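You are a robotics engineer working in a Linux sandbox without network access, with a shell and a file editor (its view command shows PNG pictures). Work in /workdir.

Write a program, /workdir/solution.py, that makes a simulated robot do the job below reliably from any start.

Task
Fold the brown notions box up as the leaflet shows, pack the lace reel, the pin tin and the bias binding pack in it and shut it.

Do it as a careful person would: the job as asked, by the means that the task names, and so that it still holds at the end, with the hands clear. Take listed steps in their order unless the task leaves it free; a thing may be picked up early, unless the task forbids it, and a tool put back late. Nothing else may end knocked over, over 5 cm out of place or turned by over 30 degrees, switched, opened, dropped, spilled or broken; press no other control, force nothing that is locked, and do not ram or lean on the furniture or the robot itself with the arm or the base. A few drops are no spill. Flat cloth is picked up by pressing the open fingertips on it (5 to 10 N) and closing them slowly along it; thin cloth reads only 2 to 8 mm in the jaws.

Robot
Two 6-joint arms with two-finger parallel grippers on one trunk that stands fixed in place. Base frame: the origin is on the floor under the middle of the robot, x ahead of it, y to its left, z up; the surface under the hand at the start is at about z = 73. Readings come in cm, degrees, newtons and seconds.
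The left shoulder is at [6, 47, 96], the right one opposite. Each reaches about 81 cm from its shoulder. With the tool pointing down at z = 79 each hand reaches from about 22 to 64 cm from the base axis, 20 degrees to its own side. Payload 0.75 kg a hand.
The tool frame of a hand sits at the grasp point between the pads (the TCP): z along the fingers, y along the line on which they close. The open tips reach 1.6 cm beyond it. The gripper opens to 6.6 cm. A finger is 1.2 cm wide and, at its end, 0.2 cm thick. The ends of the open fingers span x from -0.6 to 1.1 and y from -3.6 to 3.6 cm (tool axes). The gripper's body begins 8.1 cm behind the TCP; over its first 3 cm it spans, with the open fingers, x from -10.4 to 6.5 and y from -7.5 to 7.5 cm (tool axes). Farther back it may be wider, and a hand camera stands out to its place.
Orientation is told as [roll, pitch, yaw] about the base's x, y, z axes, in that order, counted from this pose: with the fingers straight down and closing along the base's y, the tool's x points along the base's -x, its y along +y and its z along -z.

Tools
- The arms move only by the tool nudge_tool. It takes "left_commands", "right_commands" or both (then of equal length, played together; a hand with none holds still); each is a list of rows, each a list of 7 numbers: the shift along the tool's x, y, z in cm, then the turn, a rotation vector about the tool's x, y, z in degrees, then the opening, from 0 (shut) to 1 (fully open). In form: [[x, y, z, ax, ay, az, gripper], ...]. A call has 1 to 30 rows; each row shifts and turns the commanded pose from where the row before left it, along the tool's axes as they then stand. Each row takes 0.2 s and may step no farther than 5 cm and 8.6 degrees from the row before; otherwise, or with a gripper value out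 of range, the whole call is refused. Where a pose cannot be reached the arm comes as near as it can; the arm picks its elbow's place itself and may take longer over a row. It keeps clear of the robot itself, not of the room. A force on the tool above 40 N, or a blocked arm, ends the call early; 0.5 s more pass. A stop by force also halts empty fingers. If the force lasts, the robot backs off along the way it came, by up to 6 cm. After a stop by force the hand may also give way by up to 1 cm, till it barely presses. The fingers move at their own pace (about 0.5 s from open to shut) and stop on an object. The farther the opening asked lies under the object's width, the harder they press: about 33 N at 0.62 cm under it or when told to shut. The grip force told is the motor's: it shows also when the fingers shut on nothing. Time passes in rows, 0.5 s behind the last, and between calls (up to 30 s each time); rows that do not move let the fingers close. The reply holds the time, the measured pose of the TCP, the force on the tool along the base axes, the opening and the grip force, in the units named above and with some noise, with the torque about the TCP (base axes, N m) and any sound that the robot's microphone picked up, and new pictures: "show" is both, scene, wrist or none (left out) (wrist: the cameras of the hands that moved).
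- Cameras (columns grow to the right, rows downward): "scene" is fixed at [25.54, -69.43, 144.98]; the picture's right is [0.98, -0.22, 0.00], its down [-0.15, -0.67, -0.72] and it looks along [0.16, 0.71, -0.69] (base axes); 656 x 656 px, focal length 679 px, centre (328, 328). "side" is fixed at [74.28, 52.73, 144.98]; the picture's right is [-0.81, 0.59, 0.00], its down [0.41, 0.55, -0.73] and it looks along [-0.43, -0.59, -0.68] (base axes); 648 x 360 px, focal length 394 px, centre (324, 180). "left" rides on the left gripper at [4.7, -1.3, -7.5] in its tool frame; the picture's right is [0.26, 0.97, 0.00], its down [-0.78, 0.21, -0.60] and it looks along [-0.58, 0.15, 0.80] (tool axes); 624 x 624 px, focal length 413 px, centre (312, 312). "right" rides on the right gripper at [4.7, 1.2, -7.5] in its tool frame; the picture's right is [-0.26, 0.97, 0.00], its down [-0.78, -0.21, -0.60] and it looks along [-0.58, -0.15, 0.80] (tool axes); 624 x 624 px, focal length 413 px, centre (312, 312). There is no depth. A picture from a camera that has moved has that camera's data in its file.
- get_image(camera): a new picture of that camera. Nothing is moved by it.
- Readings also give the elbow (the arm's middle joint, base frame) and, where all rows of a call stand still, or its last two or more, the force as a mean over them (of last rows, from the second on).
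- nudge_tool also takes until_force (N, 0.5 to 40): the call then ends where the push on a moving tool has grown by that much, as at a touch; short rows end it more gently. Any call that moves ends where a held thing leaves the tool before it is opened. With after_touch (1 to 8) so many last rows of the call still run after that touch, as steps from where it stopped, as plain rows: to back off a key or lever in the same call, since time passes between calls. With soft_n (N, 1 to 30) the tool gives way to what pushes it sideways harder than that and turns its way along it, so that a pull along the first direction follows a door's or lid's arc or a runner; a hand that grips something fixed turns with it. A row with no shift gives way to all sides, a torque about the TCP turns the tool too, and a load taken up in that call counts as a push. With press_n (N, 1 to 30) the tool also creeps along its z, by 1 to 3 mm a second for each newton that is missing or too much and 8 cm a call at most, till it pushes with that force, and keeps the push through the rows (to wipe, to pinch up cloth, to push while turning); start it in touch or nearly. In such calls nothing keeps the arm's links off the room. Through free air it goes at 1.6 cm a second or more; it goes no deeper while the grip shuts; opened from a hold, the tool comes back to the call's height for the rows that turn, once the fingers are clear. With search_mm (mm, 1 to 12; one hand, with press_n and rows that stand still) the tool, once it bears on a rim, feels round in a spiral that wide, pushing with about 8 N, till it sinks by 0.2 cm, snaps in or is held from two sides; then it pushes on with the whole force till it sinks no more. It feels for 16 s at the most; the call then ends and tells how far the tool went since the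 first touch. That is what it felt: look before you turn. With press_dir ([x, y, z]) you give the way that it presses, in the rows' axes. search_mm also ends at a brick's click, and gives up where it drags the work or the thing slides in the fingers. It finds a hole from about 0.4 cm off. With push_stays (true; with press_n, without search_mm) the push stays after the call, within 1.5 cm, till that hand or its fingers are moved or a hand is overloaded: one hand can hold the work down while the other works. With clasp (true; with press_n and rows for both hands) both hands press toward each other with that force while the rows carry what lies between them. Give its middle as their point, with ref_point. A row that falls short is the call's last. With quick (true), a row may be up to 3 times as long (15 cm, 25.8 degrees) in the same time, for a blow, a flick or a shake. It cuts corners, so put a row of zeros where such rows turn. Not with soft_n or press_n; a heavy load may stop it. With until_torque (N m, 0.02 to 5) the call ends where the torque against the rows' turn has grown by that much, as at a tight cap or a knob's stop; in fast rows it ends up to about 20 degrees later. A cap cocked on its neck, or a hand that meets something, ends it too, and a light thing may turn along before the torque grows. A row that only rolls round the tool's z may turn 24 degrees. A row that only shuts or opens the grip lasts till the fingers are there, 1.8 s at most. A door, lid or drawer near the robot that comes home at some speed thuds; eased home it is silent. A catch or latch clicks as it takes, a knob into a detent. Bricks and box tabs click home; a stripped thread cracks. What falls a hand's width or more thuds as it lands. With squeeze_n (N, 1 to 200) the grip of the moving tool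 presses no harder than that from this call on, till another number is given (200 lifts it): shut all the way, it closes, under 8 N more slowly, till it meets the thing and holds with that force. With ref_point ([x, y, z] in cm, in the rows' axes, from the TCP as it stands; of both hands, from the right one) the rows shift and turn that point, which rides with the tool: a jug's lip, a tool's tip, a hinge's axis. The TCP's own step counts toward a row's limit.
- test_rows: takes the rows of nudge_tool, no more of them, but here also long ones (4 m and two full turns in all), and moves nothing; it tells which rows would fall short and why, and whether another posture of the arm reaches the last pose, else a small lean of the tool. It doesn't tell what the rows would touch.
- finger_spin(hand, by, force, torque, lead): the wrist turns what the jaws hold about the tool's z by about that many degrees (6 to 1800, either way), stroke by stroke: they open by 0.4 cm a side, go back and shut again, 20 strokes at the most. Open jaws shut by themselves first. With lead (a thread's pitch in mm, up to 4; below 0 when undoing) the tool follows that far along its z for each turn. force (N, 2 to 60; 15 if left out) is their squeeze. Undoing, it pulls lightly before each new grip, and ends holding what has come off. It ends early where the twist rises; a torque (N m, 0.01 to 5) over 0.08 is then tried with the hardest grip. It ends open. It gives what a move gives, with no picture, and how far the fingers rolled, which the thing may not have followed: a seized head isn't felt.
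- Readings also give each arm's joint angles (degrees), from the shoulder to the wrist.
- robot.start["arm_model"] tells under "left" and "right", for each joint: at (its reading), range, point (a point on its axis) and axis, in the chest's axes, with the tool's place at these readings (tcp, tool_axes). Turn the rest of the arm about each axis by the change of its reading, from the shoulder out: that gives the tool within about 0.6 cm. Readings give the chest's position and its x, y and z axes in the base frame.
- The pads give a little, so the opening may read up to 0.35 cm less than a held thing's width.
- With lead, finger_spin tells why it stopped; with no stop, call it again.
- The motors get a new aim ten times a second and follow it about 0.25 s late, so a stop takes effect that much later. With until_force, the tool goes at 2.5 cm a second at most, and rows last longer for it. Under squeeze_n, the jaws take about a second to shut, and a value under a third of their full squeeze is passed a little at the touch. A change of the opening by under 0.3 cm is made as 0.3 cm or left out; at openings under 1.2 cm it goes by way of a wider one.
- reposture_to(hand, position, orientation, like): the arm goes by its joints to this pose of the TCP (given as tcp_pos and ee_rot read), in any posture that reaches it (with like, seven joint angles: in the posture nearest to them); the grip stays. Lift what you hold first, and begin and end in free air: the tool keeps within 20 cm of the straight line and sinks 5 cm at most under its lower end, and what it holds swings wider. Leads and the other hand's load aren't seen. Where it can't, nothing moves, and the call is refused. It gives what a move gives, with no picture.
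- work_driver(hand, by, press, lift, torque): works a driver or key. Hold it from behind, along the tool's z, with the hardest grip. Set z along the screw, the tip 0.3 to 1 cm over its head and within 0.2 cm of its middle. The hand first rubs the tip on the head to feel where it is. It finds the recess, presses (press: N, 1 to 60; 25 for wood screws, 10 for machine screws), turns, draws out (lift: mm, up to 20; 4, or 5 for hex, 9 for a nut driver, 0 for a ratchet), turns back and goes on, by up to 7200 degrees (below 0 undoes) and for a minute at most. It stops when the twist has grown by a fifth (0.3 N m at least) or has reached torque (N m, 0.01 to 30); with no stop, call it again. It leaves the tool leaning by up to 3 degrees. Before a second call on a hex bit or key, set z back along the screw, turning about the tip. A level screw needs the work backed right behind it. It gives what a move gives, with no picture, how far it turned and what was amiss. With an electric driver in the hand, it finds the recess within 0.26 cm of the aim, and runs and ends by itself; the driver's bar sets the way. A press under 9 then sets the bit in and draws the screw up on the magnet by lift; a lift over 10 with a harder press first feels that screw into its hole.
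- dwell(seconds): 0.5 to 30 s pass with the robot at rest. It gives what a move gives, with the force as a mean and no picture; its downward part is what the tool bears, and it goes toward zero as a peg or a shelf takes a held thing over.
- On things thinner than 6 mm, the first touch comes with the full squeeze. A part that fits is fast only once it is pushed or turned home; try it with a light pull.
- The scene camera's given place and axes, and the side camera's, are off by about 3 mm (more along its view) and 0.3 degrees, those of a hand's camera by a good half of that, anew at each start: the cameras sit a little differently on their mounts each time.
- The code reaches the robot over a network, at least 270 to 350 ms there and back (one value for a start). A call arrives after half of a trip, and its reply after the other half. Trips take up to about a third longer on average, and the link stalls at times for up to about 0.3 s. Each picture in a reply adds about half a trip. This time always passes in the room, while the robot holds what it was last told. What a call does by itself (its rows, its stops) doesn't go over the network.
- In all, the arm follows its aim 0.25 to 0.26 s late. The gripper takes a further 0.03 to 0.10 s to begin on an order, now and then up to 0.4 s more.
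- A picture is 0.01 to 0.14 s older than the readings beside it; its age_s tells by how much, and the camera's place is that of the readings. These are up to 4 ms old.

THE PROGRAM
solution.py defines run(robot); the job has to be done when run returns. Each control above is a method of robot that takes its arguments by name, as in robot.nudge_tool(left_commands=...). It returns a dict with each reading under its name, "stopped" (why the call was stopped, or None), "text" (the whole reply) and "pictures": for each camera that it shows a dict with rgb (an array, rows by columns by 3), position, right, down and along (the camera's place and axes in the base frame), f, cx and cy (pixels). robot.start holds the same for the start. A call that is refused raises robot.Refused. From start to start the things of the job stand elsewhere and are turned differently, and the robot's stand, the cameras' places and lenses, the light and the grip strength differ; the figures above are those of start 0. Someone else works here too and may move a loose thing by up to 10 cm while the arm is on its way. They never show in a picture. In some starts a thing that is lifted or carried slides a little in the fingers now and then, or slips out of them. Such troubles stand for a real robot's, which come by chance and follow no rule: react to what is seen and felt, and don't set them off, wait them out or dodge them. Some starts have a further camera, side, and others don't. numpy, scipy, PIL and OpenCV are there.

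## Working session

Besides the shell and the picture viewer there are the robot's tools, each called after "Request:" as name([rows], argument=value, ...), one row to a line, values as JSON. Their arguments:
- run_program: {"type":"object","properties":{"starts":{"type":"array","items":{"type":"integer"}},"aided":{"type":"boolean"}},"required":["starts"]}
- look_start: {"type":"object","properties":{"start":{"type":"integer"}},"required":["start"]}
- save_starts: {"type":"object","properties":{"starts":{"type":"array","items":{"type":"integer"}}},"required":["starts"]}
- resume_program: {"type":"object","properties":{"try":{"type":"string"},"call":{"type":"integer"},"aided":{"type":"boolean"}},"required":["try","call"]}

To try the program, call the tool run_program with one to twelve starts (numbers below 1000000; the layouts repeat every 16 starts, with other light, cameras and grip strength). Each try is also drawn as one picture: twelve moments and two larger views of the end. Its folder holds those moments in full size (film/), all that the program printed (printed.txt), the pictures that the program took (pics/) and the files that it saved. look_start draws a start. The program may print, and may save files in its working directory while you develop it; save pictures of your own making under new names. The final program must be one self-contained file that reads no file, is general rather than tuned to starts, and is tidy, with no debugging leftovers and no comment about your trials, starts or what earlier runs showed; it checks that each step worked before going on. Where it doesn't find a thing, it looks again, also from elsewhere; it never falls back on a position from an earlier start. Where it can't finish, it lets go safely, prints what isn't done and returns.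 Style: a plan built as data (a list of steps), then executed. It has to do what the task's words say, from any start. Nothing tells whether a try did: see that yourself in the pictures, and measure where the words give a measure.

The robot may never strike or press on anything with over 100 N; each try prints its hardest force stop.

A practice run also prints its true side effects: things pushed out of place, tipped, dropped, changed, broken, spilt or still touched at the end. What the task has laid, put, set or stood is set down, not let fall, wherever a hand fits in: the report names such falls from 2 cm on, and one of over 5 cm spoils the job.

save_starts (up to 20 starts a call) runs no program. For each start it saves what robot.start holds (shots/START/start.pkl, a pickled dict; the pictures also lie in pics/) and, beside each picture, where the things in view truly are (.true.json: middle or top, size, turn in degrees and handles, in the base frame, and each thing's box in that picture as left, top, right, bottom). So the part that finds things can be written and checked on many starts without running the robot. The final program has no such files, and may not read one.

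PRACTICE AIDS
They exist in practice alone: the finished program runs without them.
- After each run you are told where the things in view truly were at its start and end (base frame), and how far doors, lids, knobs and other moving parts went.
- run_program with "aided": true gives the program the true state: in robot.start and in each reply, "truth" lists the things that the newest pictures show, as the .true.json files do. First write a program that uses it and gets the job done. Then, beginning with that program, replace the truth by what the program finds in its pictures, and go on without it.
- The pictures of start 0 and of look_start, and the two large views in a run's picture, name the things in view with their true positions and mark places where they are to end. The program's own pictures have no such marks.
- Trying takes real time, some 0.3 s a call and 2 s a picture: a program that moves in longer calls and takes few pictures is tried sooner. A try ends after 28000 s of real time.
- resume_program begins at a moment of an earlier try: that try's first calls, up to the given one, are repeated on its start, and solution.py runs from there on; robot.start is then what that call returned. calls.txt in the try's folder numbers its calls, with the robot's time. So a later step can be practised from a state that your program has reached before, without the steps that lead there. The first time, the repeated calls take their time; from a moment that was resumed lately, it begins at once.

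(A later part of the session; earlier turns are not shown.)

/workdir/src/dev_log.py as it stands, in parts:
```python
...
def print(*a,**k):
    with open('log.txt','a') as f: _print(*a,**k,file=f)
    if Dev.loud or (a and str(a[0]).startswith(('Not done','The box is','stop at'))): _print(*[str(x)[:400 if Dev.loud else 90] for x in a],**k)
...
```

```bash
cd /workdir && for s in 3 8 10 12 6 1 4 5; do echo == $s; grep -E "^[0-9]+ (fold the|set the|lift the).* rows=5 pn= .*w=6.[3-6]" runs/113_start$s/trace.txt | awk '{if ($0 ~ /7[23]\.[0-9]+ ?\] off/) print}' | cut -c1-160 | head -5; done; cat src/72_wall.py
```

```text
== 3
87 fold the near  l rows=5 pn= tip=[39.16 12.38 73.53] off=[-0.09  0.21 -0.01] rot=[0.2 0.5 0.7] F=[-10.  10.  27.] w=6.59 g=0.0  
167 fold the far s l rows=5 pn= tip=[38.73 12.15 73.49] off=[-0.05  0.1  -0.02] rot=[0.  0.2 0.2] F=[-4.  4. 29.] w=6.59 g=0.0  
304 set the far ba l rows=5 pn= tip=[38.32 19.94 73.49] off=[-0.11  0.16  0.01] rot=[ 0.2  0.2 -0.5] F=[-6.  7. 28.] w=6.55 g=0.0  
== 8
103 fold the near  l rows=5 pn= tip=[38.6  12.22 73.48] off=[-0.11  0.19 -0.03] rot=[0.1 0.3 0.1] F=[-9. 11. 33.] w=6.59 g=0.0  
297 set the far ba l rows=5 pn= tip=[38.65 19.29 73.46] off=[-0.2  -0.2  -0.02] rot=[ 0.2  0.1 -0.4] F=[-4.  4. 31.] w=6.56 g=0.0  
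== 10
75 fold the near  l rows=5 pn= tip=[39.2  12.51 73.59] off=[-0.14  0.36  0.05] rot=[ 0.1  0.1 -0. ] F=[-8. 11. 34.] w=6.6 g=0.0  
160 fold the far s l rows=5 pn= tip=[38.62 12.14 73.55] off=[0.   0.22 0.03] rot=[ 0.1  0.2 -0. ] F=[-5.  6. 30.] w=6.58 g=0.1  
314 set the far ba l rows=5 pn= tip=[38.31 19.54 73.47] off=[-0.04 -0.02 -0.01] rot=[-0.1  0.  -0.3] F=[-4.  3. 27.] w=6.58 g=0.0  
== 12
109 fold the near  l rows=5 pn= tip=[38.54 12.3  73.65] off=[-0.11  0.25  0.14] rot=[-0.   0.3  0.4] F=[-10.  11.  32.] w=6.6 g=0.0  
332 set the far ba l rows=5 pn= tip=[38.21 19.7  73.66] off=[-0.36  0.29  0.18] rot=[ 0.4  0.2 -0.8] F=[-2.  1.  4.] w=6.6 g=0.1 stopped in row 5 (left hand): t
341 set the far ba l rows=5 pn= tip=[38.58 19.49 73.63] off=[-0.01  0.08  0.15] rot=[-0.2  0.1  0.5] F=[-3.  4. 34.] w=6.6 g=0.0  
== 6
124 fold the near  r rows=5 pn= tip=[ 39.26 -15.12  73.62] off=[ 0.04 -0.07  0.11] rot=[ 0.1  0.1 -0.4] F=[-6. -6. 28.] w=6.57 g=0.0  
320 set the far ba r rows=5 pn= tip=[ 38.31 -19.46  73.58] off=[-0.07  0.18  0.1 ] rot=[-0.  -0.1  0.3] F=[-3. -3. 34.] w=6.55 g=0.1  
== 1
74 fold the near  l rows=5 pn= tip=[38.83 12.05 73.45] off=[-0.07  0.11 -0.06] rot=[-0.   0.5  0.2] F=[-4.  4. 26.] w=6.59 g=0.0  
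264 set the far ba l rows=5 pn= tip=[38.77 19.42 73.41] off=[-0.24  0.05 -0.07] rot=[ 0.2  0.3 -0.2] F=[-5.  5. 27.] w=6.58 g=0.1  
== 4
88 fold the near  l rows=5 pn= tip=[38.93 12.07 73.55] off=[-0.05  0.03  0.04] rot=[0.1 0.4 0.1] F=[-8.  9. 29.] w=6.57 g=0.1  
135 fold the near  r rows=5 pn= tip=[ 28.2  -16.24  73.54] off=[-0.11 -0.01  0.06] rot=[-0.2  0.1  0. ] F=[2. 1. 4.] w=6.3 g=0.1  
312 set the far ba l rows=5 pn= tip=[38.82 20.47 73.55] off=[-0.05  0.12  0.07] rot=[ 0.2  0.1 -0.3] F=[-6.  8. 30.] w=6.53 g=0.2  
== 5
118 fold the near  l rows=5 pn= tip=[38.78 11.52 73.64] off=[ 0.02 -0.18  0.09] rot=[-0.2 -0.1  0. ] F=[-6.  7. 28.] w=6.57 g=0.2  
344 set the far ba l rows=5 pn= tip=[38.59 19.69 73.52] off=[-0.16  0.07  0.03] rot=[ 0.3  0.1 -0.3] F=[-8.  8. 31.] w=6.57 g=0.0  


# ---------------------------------------------------------------------------------- the front wall

WALL = "front wall", "wall top", "inner wall"


def inspect_front(job, *names, **options):
    crease = Crease(job.box, job.front, "front wall")
    look(job, job.front, crease.point(4, 1), *names, axes=crease.axes(0), distance=25, height=85, **options)


def wall_bent(box, *angles):
    return box.bent(dict(zip(WALL, angles)))


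def lift_inner_wall(job):
    """Lift the edge of the inner wall off the table, so that it can be taken by its faces."""
    hold_blank(job)
    if job.box["inner wall"] < 3:
        inspect_front(job, "inner wall")
    pinch_up(job, job.front, "inner wall", Crease(job.box, job.front, "inner wall"), job.box["inner wall"])
    inspect_front(job, "inner wall")


def raise_front_wall(job):
    """Take the inner wall by its faces and draw the front wall upright with it."""
    hold_lid(job)
    arm, box = job.front, job.box
    crease, first = Crease(box, arm, "front wall"), box["front wall"]
    depth = take_by_faces(arm, Crease(box, arm, "inner wall"), sum(box[name] for name in WALL), first - 25)

    def carrying(wall, inner):
        point = wall_bent(box, wall, 5, inner - 5).outside("inner wall", PANELS["inner wall"].length - depth, -SKIN)
        return crease.aim(point, wall + inner - 90)

    arm.go(*(carrying(wall, 65 - wall / 5) for wall in np.linspace(first, 88, 9)[1:]), carrying(88, 47),
           step=1, squeeze_n=200)
    arm.go(carrying(72, 42), carrying(56, 37), carrying(44, 33), step=1)
    let_go(arm)
    job.box = wall_bent(box, sprung_back(84), 0, sprung_back(65))
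    inspect_front(job, "front wall", "inner wall", swing=42)


def crease_wall_top(job):
    """Take the inner wall so deep that the jaws hold the wall top too, which keeps them a little
    wider than plain card does, and bend that against the front wall."""
    hold_lid(job)
    arm, box = job.front, job.box
    crease = Crease(box, arm, "front wall")
    first, inner = np.array([box[name] for name in WALL]), box["inner wall"]

    def holding(angles, depth, width=0.0):
        return crease.aim(wall_bent(box, *angles).outside("inner wall", -depth, -0.3), sum(angles) - 90).opened(width)

    arm.travel(holding(first, -5.5, 3), 84)
    for depth in (0.9, 1.2, 1.5):
        arm.go(*[holding(first, depth, 3)] * 2, *[holding(first, depth)] * 5, step=1.2, squeeze_n=200)
        if arm.width > 0.31:
            break
    deeper, last = depth - 0.9, (36, sprung_back(73), inner - 6)
    arm.go(holding((34, 40, 20), 0.75 + deeper), *[holding((30, 80, 20), 0.6 + deeper)] * 3, step=0.6)
    arm.go(holding(last, 0.5 + deeper), *[holding(last, 0.5, 3)] * 4, holding(last, -5.5, 3), step=1.2)
    inspect_front(job, *WALL, swing=15, guesses=each_of(WALL, last, (36, 4, 48)))


# where the front hand takes the front wall: how far from its middle, and how high the fingertips are
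WALL_GRIPS = {"far end": (5.5, 1.0), "middle": (0.0, 0.8)}


def wall_crease(job, where):
    return Crease(job.box, job.front, "front wall", WALL_GRIPS[where][0] * job.way * job.box.across, (-42, 0))


def gripping_wall(job, where, width=1.0):
    crease = wall_crease(job, where)
    return crease.aim(crease.point(0.2, WALL_GRIPS[where][1]), 0, width, OUTER).opened(0)


def lying_on(job, point, depth, width=0.0, force=0.0, lean=70, swing=0, roll=0):
    """The back hand lying low toward the front wall, with the underside of its fingers on a point."""
    axes = leaning(job.box.place[2] - 90 + swing * job.way, lean) @ turn(roll * job.way * UP)
    underside = [0.6 + 0.33 * depth, np.clip(-20 * axes[2, 1], -1, 1) * (0.2 + 0.43 * depth), -depth]
    return fingertip(point - axes @ underside, axes).opened(width).against(force * UP, point)


def hold_sides(job):
    """Lay the open fingers on both back ears and draw them in and down. That stands both sides upright,
    which takes the front ears out of the inner wall's way, and it holds the box."""
    arm = job.back

    def bearing_down(share, force):
        return lying_on(job, job.box.point("floor", 0, 7.2, 4.95 - 0.8 * share), 4, OPEN - 1.8 * share, force)

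    job.holding.pop(arm, None)
    arm.travel(bearing_down(0, 0).raised(1.5), 83)
    arm.go(bearing_down(0, 0), *(bearing_down(share, 3 + 7 * share) for share in np.linspace(0, 1, 5)),
           *[bearing_down(1, HOLD)] * 3, step=0.8, squeeze_n=200)
    job.holding[arm] = "ears"
    job.box = job.box.bent({"left side": 88, "right side": 88})


def roll_inner_wall(job):
    """Roll the inner wall over the ears with one finger, then squeeze both walls together."""
    if job.holding.get(job.back) != "ears":
        hold_blank(job)
    hold_sides(job)
    inspect_front(job, *WALL, "left side", "right side", swing=20)
    arm, box, crease = job.front, job.box, wall_crease(job, "far end")
    (wall, top, inner), bent = (box[name] for name in WALL), partial(wall_bent, box)
    shift = crease.origin - box.hinge("front wall")[0]

    def pushing(*angles, gap=0.0, roll=-34, inward=0.0):
        point = bent(*angles).outside("inner wall", 3.5, gap) + shift
        return fingertip(point, crease.axes(roll), OPEN, INNER * crease.sense, 0, inward * crease.outward).opened(OPEN)

    def clamping(wall, top, inner, distance, gap, inward, down, squeeze):
        ahead = bent(wall, top, inner).outside("inner wall", distance) + shift
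        behind = bent(wall, top, inner).outside("front wall", min(3.5, (ahead - crease.origin)[2]), gap) + shift
        chord = ahead - behind
        axes, width = crease.axes(-atan(chord[2], -chord @ crease.outward)), np.linalg.norm(chord)
        aim = fingertip(behind, axes, width, OUTER * crease.sense, 0, inward * crease.outward + down * UP)
        return aim.opened(max(0, width - 0.12 - squeeze / 53))

    def through(*stages):
        """Each stage: three angles, the inner finger's place, the outer one's gap, push inward and down, squeeze."""
        arm.go(*(clamping(*stage) for pair in zip(stages, stages[1:]) for stage in np.linspace(*pair, 3, endpoint=False)),
               clamping(*stages[-1]), step=0.6, spin=4)

    arm.travel(pushing(wall, top, inner, gap=1.5).raised(3), 84)
    arm.go(pushing(wall, top, inner, gap=1.5), pushing(max(wall, 48), top + 2, inner + 4, roll=-42, inward=1), step=1)
    upright, passed = (87, top + 4, inner + 10, 3.6, 0, 2.5, 1, 0), (88, 60, 66, 4.0, 0, 2, 3, 0)
    through((60, top + 4, inner + 10, 3.5, 1.6, 2, 0, 0), (62, top + 4, inner + 10, 3.5, 0, 2.5, 0, 0),
            (76, top + 2, inner + 8, 3.5, 0, 3.5, 1, 0), upright)
    job.box = bent(48, max(top + 5, 35), max(inner, 40))  # as it springs back if it is let go from here on
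    for _ in range(4):
        through(upright, (88, 54, max(46, inner + 12), 3.8, 0, 2, 3, 0), passed, passed)
        if (arm.pose().position - arm.aim().position)[2] < 0.5:
            break
        through(passed, upright)
    else:
        raise Trouble("the inner wall does not pass the ears")
    arm.brace(-UP)
    through(passed, (90, 66, 72, 3.9, 0, 3, 1, 0), (90, 68, 86, 3.7, 0, 3, 0, 2))
    shutting = partial(gripping_wall, job, "far end")
    for lower in (0, -0.3, -0.5):
        arm.go(*(shutting(width).shifted(lower * UP).against(3 * crease.outward).opened(width - 0.3 - 0.4 * (width < 2.4))
                 for width in (2.8, 2.6, 2.3, 1.9, 1.5, 1.2)), *[shutting().shifted(lower * UP)] * 6, squeeze_n=200)
        if arm.width < 1.2:
            break
    else:
        raise Trouble("the inner wall does not close")
    arm.steady = False
    job.box = bent(90, 70, 110).bent({f"{side} {part}": 89 for side in ("left", "right") for part in ("side", "front ear")})
    job.holding[arm] = "far end"


def has_wall(job):
    return job.front in job.holding and 0.6 < job.front.width < 1.3


def seize_wall(job, spot, force, where="middle"):
    """Take the upright front wall, unless the hand has it, bring the box to a spot and hold it down there."""
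    arm, place = job.front, job.station(spot)
    if has_wall(job) and stands_at(job, place, 2) and job.back not in job.holding:
        return arm.go(*[arm.aim().against(force * UP)] * 2)
    if not has_wall(job):
        job.holding.pop(arm, None)
        look(job, arm, job.box.point("floor", 0, -4), distance=24, height=84)
        aim = gripping_wall(job, where)
        arm.travel(aim.opened(4), 84)
        arm.go(*[aim] * 5, squeeze_n=200)
        if not 0.6 < arm.width < 1.3:
            raise Trouble("the front wall is not between the fingers")
        job.holding[arm] = where
    if job.holding.pop(job.back, None):
        job.back.rise(82)
        job.back.go(job.back.aim().shifted(10 * job.box.backward - 7 * X + 2 * UP))
    free, job.box = arm.aim().free(), job.box.moved(place)
    aim = gripping_wall(job, job.holding[arm])
    arm.go(free, aim, aim, *[aim.against(force * UP)] * 2, step=1.5)
    job.box = job.box.moved(place + (arm.pose().position - aim.position) * [1, 1, 0])
    if not has_wall(job):
        raise Trouble("the front wall has slipped from the hand")


def release_wall(job):
    arm, aim = job.front, job.front.aim().free()
    if job.holding.pop(arm, None):
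        arm.steady = False
        arm.go(aim, *[aim.opened(3)] * 3, aim.opened(3).raised(6), squeeze_n=200)


def can_press_harder(arm):
    """Whether the force reading is still well under the limit at which the robot stops."""
    return np.linalg.norm(arm.reading("ft_force")) < 28.5


def press_wall_top(job):
    """While the front hand squeezes the walls, press the wall top down until the tabs click into their slots.
    Where a moderate push is not enough, the front hand drags the inner wall down too."""
    arm, holder, clamp = job.back, job.front, job.front.aim()

    def pressing(height, force=0.0):
        point = job.box.point("floor", -6 * job.way, -6.3, 5.15 + height)
        return lying_on(job, point, 1.4, 0, force, 58.5, 7, -35)

    arm.travel(pressing(5).shifted(6 * job.box.backward).opened(OPEN), 84)
    see(job, [arm.picture()])
    arm.go(*[arm.aim().opened(0)] * 2, pressing(4), pressing(4), pressing(1), pressing(0.3), step=1.5)
    arm.brace(-UP)
    holder.go(*[clamp] * 4, squeeze_n=11)
    for hand, force in ((arm, 10), (arm, 15), (arm, 19), (holder, 13), (holder, 19), (arm, 23), (holder, 24),
                        (arm, 26), (holder, 29), (holder, 33)):
        if not job.clicks and can_press_harder(hand):
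            hand.go(*[pressing(-0.1, force) if hand is arm else clamp.against(force * UP)] * 3)
    level = clamp.shifted(min(0, (holder.pose().position - clamp.position)[2]) * UP).free()
    holder.go(level, *[level.opened(2.5 if job.clicks else 0)] * 5)
    arm.steady = False
    arm.go(pressing(0), pressing(4.5), pressing(4.5), pressing(6).shifted(8 * job.box.backward))


def lock_tabs(job):
    if job.box["front wall"] < 78:
        roll_inner_wall(job)
    if not job.clicks:
        seize_wall(job, LID_STATION, 5, "far end")
        press_wall_top(job)
    release_wall(job)
    if job.clicks:
        job.box = wall_bent(job.box, 89.5, 87, 92)
    else:
        rest(job, job.back)
        inspect_front(job, *WALL, swing=20, guesses=each_of(WALL, (90, 74, 105), (70, 50, 70), (48, 42, 58)))


def seat_tabs(job):
    """Press the wall top level with the edge of the shut fingertips, which takes the tabs fully home."""
    arm = job.front
    rest(job, job.back)
    look(job, arm, job.box.point("floor", 0, -3), distance=24)

    def pressing(height, force=0.0):
        return fingertip(job.box.point("floor", 0, -6.35, 5 + height), leaning(job.box.place[2] + 90, -2), force=force * UP)

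    arm.travel(pressing(1.5))
    arm.home_in(pressing(0.7))
    for force in (8, 16, 21, 25, 28):
        if can_press_harder(arm):
            arm.go(*[pressing(0, force)] * 3)
    arm.go(pressing(0), pressing(3))
    job.box = wall_bent(job.box, 89.5, 90, 89)
    job.creased.add("wall top")
```

```bash
cd /workdir && cat > dev/tries.py <<'E'
import sys,glob,re,collections
sys.path.insert(0,'/workdir')
rows={}; order=[]
for pat in sys.argv[1:]:
  for d in sorted(glob.glob(f'/workdir/runs/{pat}*'),key=lambda s:(s.split('_start')[0],int(s.split('_start')[1]))):
    c=collections.Counter()
    try: L=open(d+'/log.txt')
    except OSError: continue
    for l in L:
        m=re.match(r'\d+:(.*?) #\d+',l)
        if m:
            c[m[1]]+=1
            if m[1] not in order: order.append(m[1])
    rows[d.split('_start')[1]]=c
print(' '*27,*[f'{k[-3:]:>3}' for k in rows])
for t in order:
    if max(c[t] for c in rows.values())>1: print(f'{t:27}',*[f'{c[t]:3}' for c in rows.values()])
E
python3 dev/tries.py 113; cat src/80_lid.py; for s in 3 8 12 6 1 4 5; do echo == $s; grep -E "wing|wall top|roll|lock|tabs" runs/113_start$s/log.txt | cut -c1-150; done
```

```text
                              1   3   4   5   6   8  10  12
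lay the blank ready           2   2   2   2   4   2   2   3
fold the near side up         4   4   6   4   4   4   7   4
fold the far side up          4   5   4   5   4   4   4   5
lift the inner wall           2   2   3   2   2   2   2   2
roll the inner wall over      1   1   1   2   1   1   1   2
set the far back ear squar    1   1   1   1   1   1   1   2
crease the far wing           2   2   2   2   2   2   2   3
crease the near wing          2   3   2   3   2   3   2   2
stand the box ready for pa    1   1   1   2   1   1   1   1
pack the pin tin              1   1   1   1   1   2   1   1
shut the lid                  1   1   1   1   1   1   2   1


# ---------------------------------------------------------------------------------- back wall, wings and flap

TAPER = 18.0  # the angle between the side of a finger and its axis


def square_ear(job, name):
    hold_lid(job)
    sweep_ear(job, job.front, name)
    job.creased.add(name)
    look(job, job.front, job.box.outside(name, 3), name, distance=24)


def inspect_lid(job, *names, swing=35):
    arm, point = job.back, job.box.outside("lid", 8)
    look(job, arm, point, *names, axes=arm_axes(arm, point, 10), distance=27, height=HIGH, swing=swing)


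def raise_back_wall(job):
    """Tip the box forward so that the lid leaves the table, get under the lid and push the back wall upright."""
    seize_wall(job, LID_STATION, 0)
    arm, box, grip = job.back, job.box, job.front.aim()
    pivot, axes = box.point("floor", 0, -7.05, -SKIN), leaning(box.place[2] - 90, 55)

    def tipped(angle):
        rotation = turn(box.across * angle)
        return grip._replace(position=pivot + rotation @ (grip.position - pivot), axes=rotation @ grip.axes)

    def lifting(wall, lid=0.0, gap=0.0):
        return fingertip(box.bent({"back wall": wall, "lid": lid}).outside("flap", 2, gap), axes, corner=-0.6).opened(3)

    first = box["back wall"]
    under, tilt = lifting(max(18, first - 10)), max(0, 18 - first)
    arm.travel(under.shifted(6 * box.backward), 82 if first < 10 else HIGH)
    job.front.go(tipped(tilt / 2), tipped(tilt))
    arm.go(under)
    job.link.move({arm: [lifting(32), lifting(40), lifting(48)],
                   job.front: [tipped(tilt * 0.6), tipped(0), tipped(0).against(8 * UP)]}, step=1.5)
    arm.go(*(lifting(wall, 8) for wall in range(50, 91, 10)), *[lifting(90, 14)] * 2,
           *map(lifting, range(85, 34, -10)), lifting(35, gap=1.5), lifting(35, gap=1.5).shifted(7 * box.backward), step=1.8)
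    job.box = box.bent({"back wall": sprung_back(86)})
    inspect_lid(job, "back wall", "lid", swing=45)


class Wing:
    """The back hand at work on a wing of the raised lid, with one edge of its fingers along the crease."""

    def __init__(self, box, name):
        self.origin = box.point("lid", PANELS[name].hinge[0], 20.4)
        self.outward, self.up, self.along = box.hinge(name)[1], box.normal("lid"), -box.frame("lid")[0][:, 1]

    def ray(self, angle):
        return self.outward * cos(angle) + self.up * sin(angle)

    def aim(self, angle, distance, taper, sense, width):
        axes = tool_axes(self.along * cos(taper) + self.ray(angle) * sin(taper), sense * self.ray(angle + 90))
        return fingertip(self.origin + distance * self.ray(angle), axes).opened(width)

    def holding(self, sense, angle, width=0.0):
        return self.aim(angle, 2.7, -TAPER, sense, width)

    def pinching(self, sense, angle, play=0.0):
        """The jaws across the wing and the lid, both from outside."""
        half, lead = 90 - angle / 2, np.interp(angle, (60, 90), (0, 0.4))
        return self.aim(180 - half, 3.1 * cos(half) - 0.63 + lead, TAPER, sense, 6.2 * sin(half) + 0.3 + play)

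    def drawn_back(self, aim):
        return aim.shifted(-10 * self.along)


def easier_sense(arm, plan):
    """Which way round the jaws go through a plan with the least twist of the wrist."""
    senses = [sense for sense in (1, -1) if arm.reaches(plan(sense))]
    if not senses:
        raise Trouble(f"the work is out of the {arm.name} hand's reach")
    return min(senses, key=lambda sense: max(abs(arm.inverse(*aim[:2])[5]) for aim in plan(sense)))


def turn_wing(job, arm, name):
    """Take a wing by its faces and turn it past upright."""
    wing, angles = Wing(job.box, name), np.linspace(job.box[name], 116, 16)
    holding = partial(wing.holding, easier_sense(arm, lambda sense: [wing.holding(sense, angle) for angle in angles]))
    arm.travel(wing.drawn_back(holding(angles[0], 4)), HIGH)
    arm.go(*[holding(angles[0], 4)] * 2, *[holding(angles[0])] * 4, *map(holding, angles), holding(angles[-1]),
           spin=8, squeeze_n=200)
    arm.go(*map(holding, np.linspace(angles[-1], 62, 8)), *[holding(62, 2.5)] * 3, wing.drawn_back(holding(62, 2.5)), spin=8)
    job.box = job.box.bent({name: sprung_back(angles[-1] - 3)})


def flatten_wing(job, arm, name):
    """Squeeze a half raised wing nearly flat on to the lid, so that it springs back to about square.
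    The squeeze pushes the lid sideways, which the front hand braces for."""
    wing, angles = Wing(job.box, name), np.linspace(job.box[name], 163 if job.box[name] < 75 else 180, 18)
    pinching = partial(wing.pinching, easier_sense(arm, lambda sense: [wing.pinching(sense, angle) for angle in angles]))
    grip = job.front.aim()
    arm.travel(wing.drawn_back(pinching(angles[0]).opened(OPEN)), HIGH)
    arm.go(*[pinching(angles[0]).opened(OPEN)] * 2)
    job.front.go(grip._replace(load=grip.load + grip.against(-2 * wing.outward, wing.origin).load))
    arm.go(*(pinching(angle, -0.2) for angle in angles), *[pinching(angles[-1], -0.2)] * 3, squeeze_n=200)
    arm.go(*map(pinching, np.linspace(158, 85, 11)), *[pinching(85, 1.6)] * 2, wing.drawn_back(pinching(85, 1.6)))
    job.front.go(grip)
    job.box = job.box.bent({name: 92})


def fold_wing(job, name):
    seize_wall(job, NEAR_WING_STATION if job.box.hinge(name)[1][0] < 0 else LID_STATION, 16)
    (turn_wing if job.box[name] < 48 else flatten_wing)(job, job.back, name)
    inspect_lid(job, "back wall", "lid", name, swing=40)


def fold_flap(job):
    """Take the flap by its faces and bend it square; half sprung back, it will hold the shut lid."""
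    seize_wall(job, LID_STATION, 8)
    arm, box = job.back, job.box
    wall, first = box["back wall"], box["flap"]

    def holding(share, flap, width=0.0):
        bent = box.bent({"back wall": wall + share * (20 - box["lid"] - wall), "flap": flap})
        axes = tool_axes(-bent.frame("flap")[0][:, 1], sense * bent.normal("flap"))
        return fingertip(bent.outside("flap", 1.6, -SKIN), axes).opened(width)

    sense = -job.way
    start, last = holding(0, first, 4), holding(0.2, 48, 2.5)
    arm.travel(start.shifted(-6 * start.axes[:, 2]), HIGH)
    arm.go(start, start, *[holding(0, first)] * 4,
           *(holding(share, first + share * (96 - first)) for share in np.linspace(0, 1, 13)), holding(1, 96), spin=8, squeeze_n=200)
    arm.go(*(holding(0.2 + 0.8 * share, 50 + 46 * share) for share in np.linspace(1, 0, 7)), *[last] * 3,
           last.shifted(-5 * last.axes[:, 2]), spin=8)
    job.box = box.bent({"flap": sprung_back(94)})
    inspect_lid(job, "back wall", "lid", "flap", swing=40)
== 3
256:crease the wall top #263 t=544 [ 37.5 -14.6  -2.4] [0.3 0.2 0.6] WT=34/40! IW=24/22
263:roll the inner wall over #275 t=579 [ 37.4 -14.5  -2.3] [0.2 0.2 0.7] LS=89/86 RS=89/86 LF=89/80! RF=89/80! FW=90/34! WT=70/40! IW=110/22!
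275:lock the tabs #290 t=610 [38.3 -6.3 -0.1] [ 0.2  0.2 -0.1] WT=87/69! IW=92/111!
290:press the tabs home #302 t=632 [38.3 -6.4  0.6] [0.2 0.2 0.6] WT=90/83! IW=89/96!
330:crease the far wing #337 t=718 [38.1 -6.4 -0.4] [ 0.2  0.2 -0.4] LID=4 RW=54
337:crease the far wing #350 t=747 [38.1 -6.4  0.2] [0.2 0.2 0.2] RS=92/89 RW=92
350:crease the near wing #357 t=772 [ 38.8  -9.2 -14.6] [0.1 0.3 0.4] BW=30/31 LW=58
357:crease the near wing #367 t=801 [ 38.7  -9.  -13.4] [0.3 0.3 0.6] LW=81
367:crease the near wing #377 t=831 [ 38.8  -9.2 -14.2] [ 0.3  0.2 -0.2] LW=94
== 8
249:crease the wall top #256 t=534 [ 38.2 -14.6  -1.2] [-0.4 -0.  -0.2] LS=82/78! WT=37/39 IW=22/23
256:roll the inner wall over #268 t=569 [ 38.2 -14.5  -1.1] [-0.4 -0.  -0.1] LS=89/85! RS=89/85! LF=89/80! RF=89/80! FW=90/36! WT=70/39! IW=110/23!
268:lock the tabs #283 t=600 [38.6 -7.   0.2] [-0.4 -0.5  0.2] WT=87/69! IW=92/111!
283:press the tabs home #295 t=623 [38.7 -6.6  0.5] [-0.3 -0.  -0.5] WT=90/83! IW=89/96!
323:crease the far wing #330 t=710 [38.2 -6.6 -0.4] [-0.3 -0.1 -0.4] RW=56
330:crease the far wing #343 t=740 [38.1 -6.5  0.1] [-0.3 -0.1  0.1] LID=4 RW=90
343:crease the near wing #350 t=764 [ 39.   -9.3 -14.9] [-0.3  0.1  0.1] BW=29/30 LID=-0 LW=58
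350:crease the near wing #360 t=794 [ 38.7  -9.1 -14.3] [-0.3  0.  -0.3] LW=83
360:crease the near wing #370 t=824 [ 38.6  -9.  -14.1] [-0.3  0.1 -0.1] LW=96
== 12
269:crease the wall top #276 t=559 [ 36.9 -14.9  -2.9] [-0.1  0.1  1.1] FW=42/36! WT=38/43! IW=14/22!
276:roll the inner wall over #291 t=601 [ 36.9 -14.8  -3.6] [-0.   0.2  0.4] LS=88/89 RS=86/86 LF=83/85 FW=48/35! WT=46/43 IW=40/22!
roll the inner wall over: the inner wall does not close
294:roll the inner wall over #307 t=639 [ 37.1 -14.6  -2.7] [-0.   0.3  0.3] LF=89/87 RF=89/84! FW=90/49! WT=70/53! IW=110/48!
307:lock the tabs #319 t=665 [38.3 -6.7  0.5] [-0.   0.2  0.5] WT=87/72! IW=92/108!
319:press the tabs home #330 t=686 [38.3 -6.7  0.4] [0.  0.2 0.4] WT=90/84! IW=89/95!
366:crease the far wing #373 t=784 [38.  -6.6 -0.6] [-0.1 -0.  -0.6] RW=55
373:crease the far wing #383 t=810 [37.9 -6.6  0.6] [ 0.   0.  -0.4] RW=83
383:crease the far wing #393 t=840 [37.9 -6.6  0.5] [0.  0.  0.5] RW=94
393:crease the near wing #400 t=864 [ 38.9  -9.2 -14.2] [ 0.1  0.1 -0.2] LW=58
400:crease the near wing #410 t=892 [ 39.   -9.3 -15.7] [0.  0.1 0.3] LW=85
== 6
270:crease the wall top #277 t=566 [ 37.9  11.5 182.7] [ 0.  -0.4 -0.3] FW=34/34 WT=40/44 IW=28/24!
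277:roll the inner wall over #291 t=608 [ 37.8  11.5 182.3] [ 0.  -0.3 -0.7] LS=89/86 RS=89/86 LF=89/80! RF=89/80! FW=90/33! WT=70/44! IW=110/24!
291:lock the tabs #306 t=637 [ 38.6   6.6 178.9] [ 0.2 -0.2 -1.1] WT=87/71! IW=92/109!
306:press the tabs home #318 t=659 [ 38.1   6.5 179.6] [-0.4 -0.4 -0.4] WT=90/84! IW=89/95!
346:crease the far wing #353 t=744 [ 38.3   6.6 180.4] [ 0.  -0.4 -0.6] LW=56
353:crease the far wing #365 t=772 [ 38.3   6.5 179.5] [ 0.1 -0.3 -0.5] LW=87
365:crease the near wing #372 t=796 [ 39.3   9.2 193.9] [ 0.2 -0.5 -1.1] RW=76
372:crease the near wing #385 t=829 [ 39.    9.4 193.4] [ 0.1 -0.5 -0.6] BW=30/30 RW=95
== 1
221:crease the wall top #228 t=475 [ 38.2 -14.6  -1. ] [-0.6  0.1  0. ] FW=35/33 WT=38/42! IW=25/23
228:roll the inner wall over #239 t=508 [ 38.2 -14.5  -0.9] [-0.5  0.1  0.1] LS=89/84! RS=89/84! LF=89/80! RF=89/80! FW=90/33! WT=70/42! IW=110/23!
239:lock the tabs #251 t=534 [38.4 -7.1 -0.1] [-0.6 -0.2  0.9] WT=87/72! IW=92/108!
251:press the tabs home #262 t=555 [38.5 -6.8 -0.1] [-0.5  0.1  0.9] WT=90/81! IW=89/98!
290:crease the far wing #297 t=641 [38.1 -6.6 -0.7] [-0.5  0.1  0.3] RW=57
297:crease the far wing #307 t=667 [38.2 -6.6  0.1] [-0.3  0.   0.1] RW=87
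307:crease the near wing #314 t=691 [ 39.   -9.1 -14.1] [-0.3  0.1 -0.1] BW=29/30 LW=58
314:crease the near wing #324 t=720 [ 39.   -9.2 -14.6] [-0.3  0.1  0.4] LW=88
== 4
264:crease the wall top #271 t=562 [ 38.6 -14.7  -0.4] [-0.2 -0.8 -0.4] WT=33/35 IW=23/24
271:roll the inner wall over #283 t=598 [ 38.5 -14.5  -0.4] [-0.3 -0.7 -1.4] LS=89/84! RS=89/84! LF=89/80! RF=89/80! RB=83/87! FW=90/34! WT=70/35! IW=
283:lock the tabs #298 t=629 [38.2 -6.1 -0. ] [-0.2 -0.6 -1. ] WT=87/67! IW=92/113!
298:press the tabs home #310 t=652 [38.  -5.8 -0.9] [-0.4 -0.2 -2.9] WT=90/83! IW=89/96!
338:crease the far wing #345 t=738 [38.2 -6.7 -0.5] [-0.1 -0.8 -1.5] RW=57
345:crease the far wing #358 t=768 [38.1 -6.6  0.4] [-0.1 -0.8 -0.6] LID=3 RW=93
358:crease the near wing #365 t=793 [ 39.   -9.3 -14.3] [-0.1 -0.6 -1.3] BW=30/30 LW=58
365:crease the near wing #378 t=826 [ 38.8  -9.2 -13.3] [-0.1 -0.6 -1.3] LW=90
== 5
276:crease the wall top #283 t=602 [ 38.1 -14.8  -1.4] [ 0.2  0.1 -0.4] WT=36/38 IW=23/22
283:roll the inner wall over #297 t=645 [ 38.1 -14.7  -1.4] [ 0.2  0.2 -0.4] LS=85/88 RS=88/89 FW=48/36! WT=40/38 IW=40/22!
roll the inner wall over: the inner wall does not close
300:roll the inner wall over #317 t=690 [ 38.2 -13.5  -0.4] [0.2 1.3 0.6] LS=89/89 LF=89/86 RF=89/87 FW=90/49! WT=70/51! IW=110/46!
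317:lock the tabs #330 t=718 [38.9 -6.8  0.9] [ 0.3 -0.3 -0.1] WT=87/70! IW=92/110!
330:press the tabs home #342 t=742 [38.6 -6.5  0.6] [-0.1  0.1 -0.4] WT=90/83! IW=89/96!
370:crease the far wing #377 t=829 [38.1 -6.6 -0.5] [ 0.1  0.  -0.5] RW=54
377:crease the far wing #390 t=860 [38.1 -6.5 -0.3] [ 0.1  0.  -0.3] RW=90
390:crease the near wing #397 t=885 [ 38.9  -9.2 -15.4] [ 0.1  0.2 -1.4] BW=30/30 LW=58
397:crease the near wing #411 t=922 [ 40.  -10.1 -19. ] [ 0.   0.1 -1. ] BW=34/35 LW=78
411:crease the near wing #421 t=948 [ 40.  -10.1 -18.6] [ 0.   0.1 -1.6] LW=95
```

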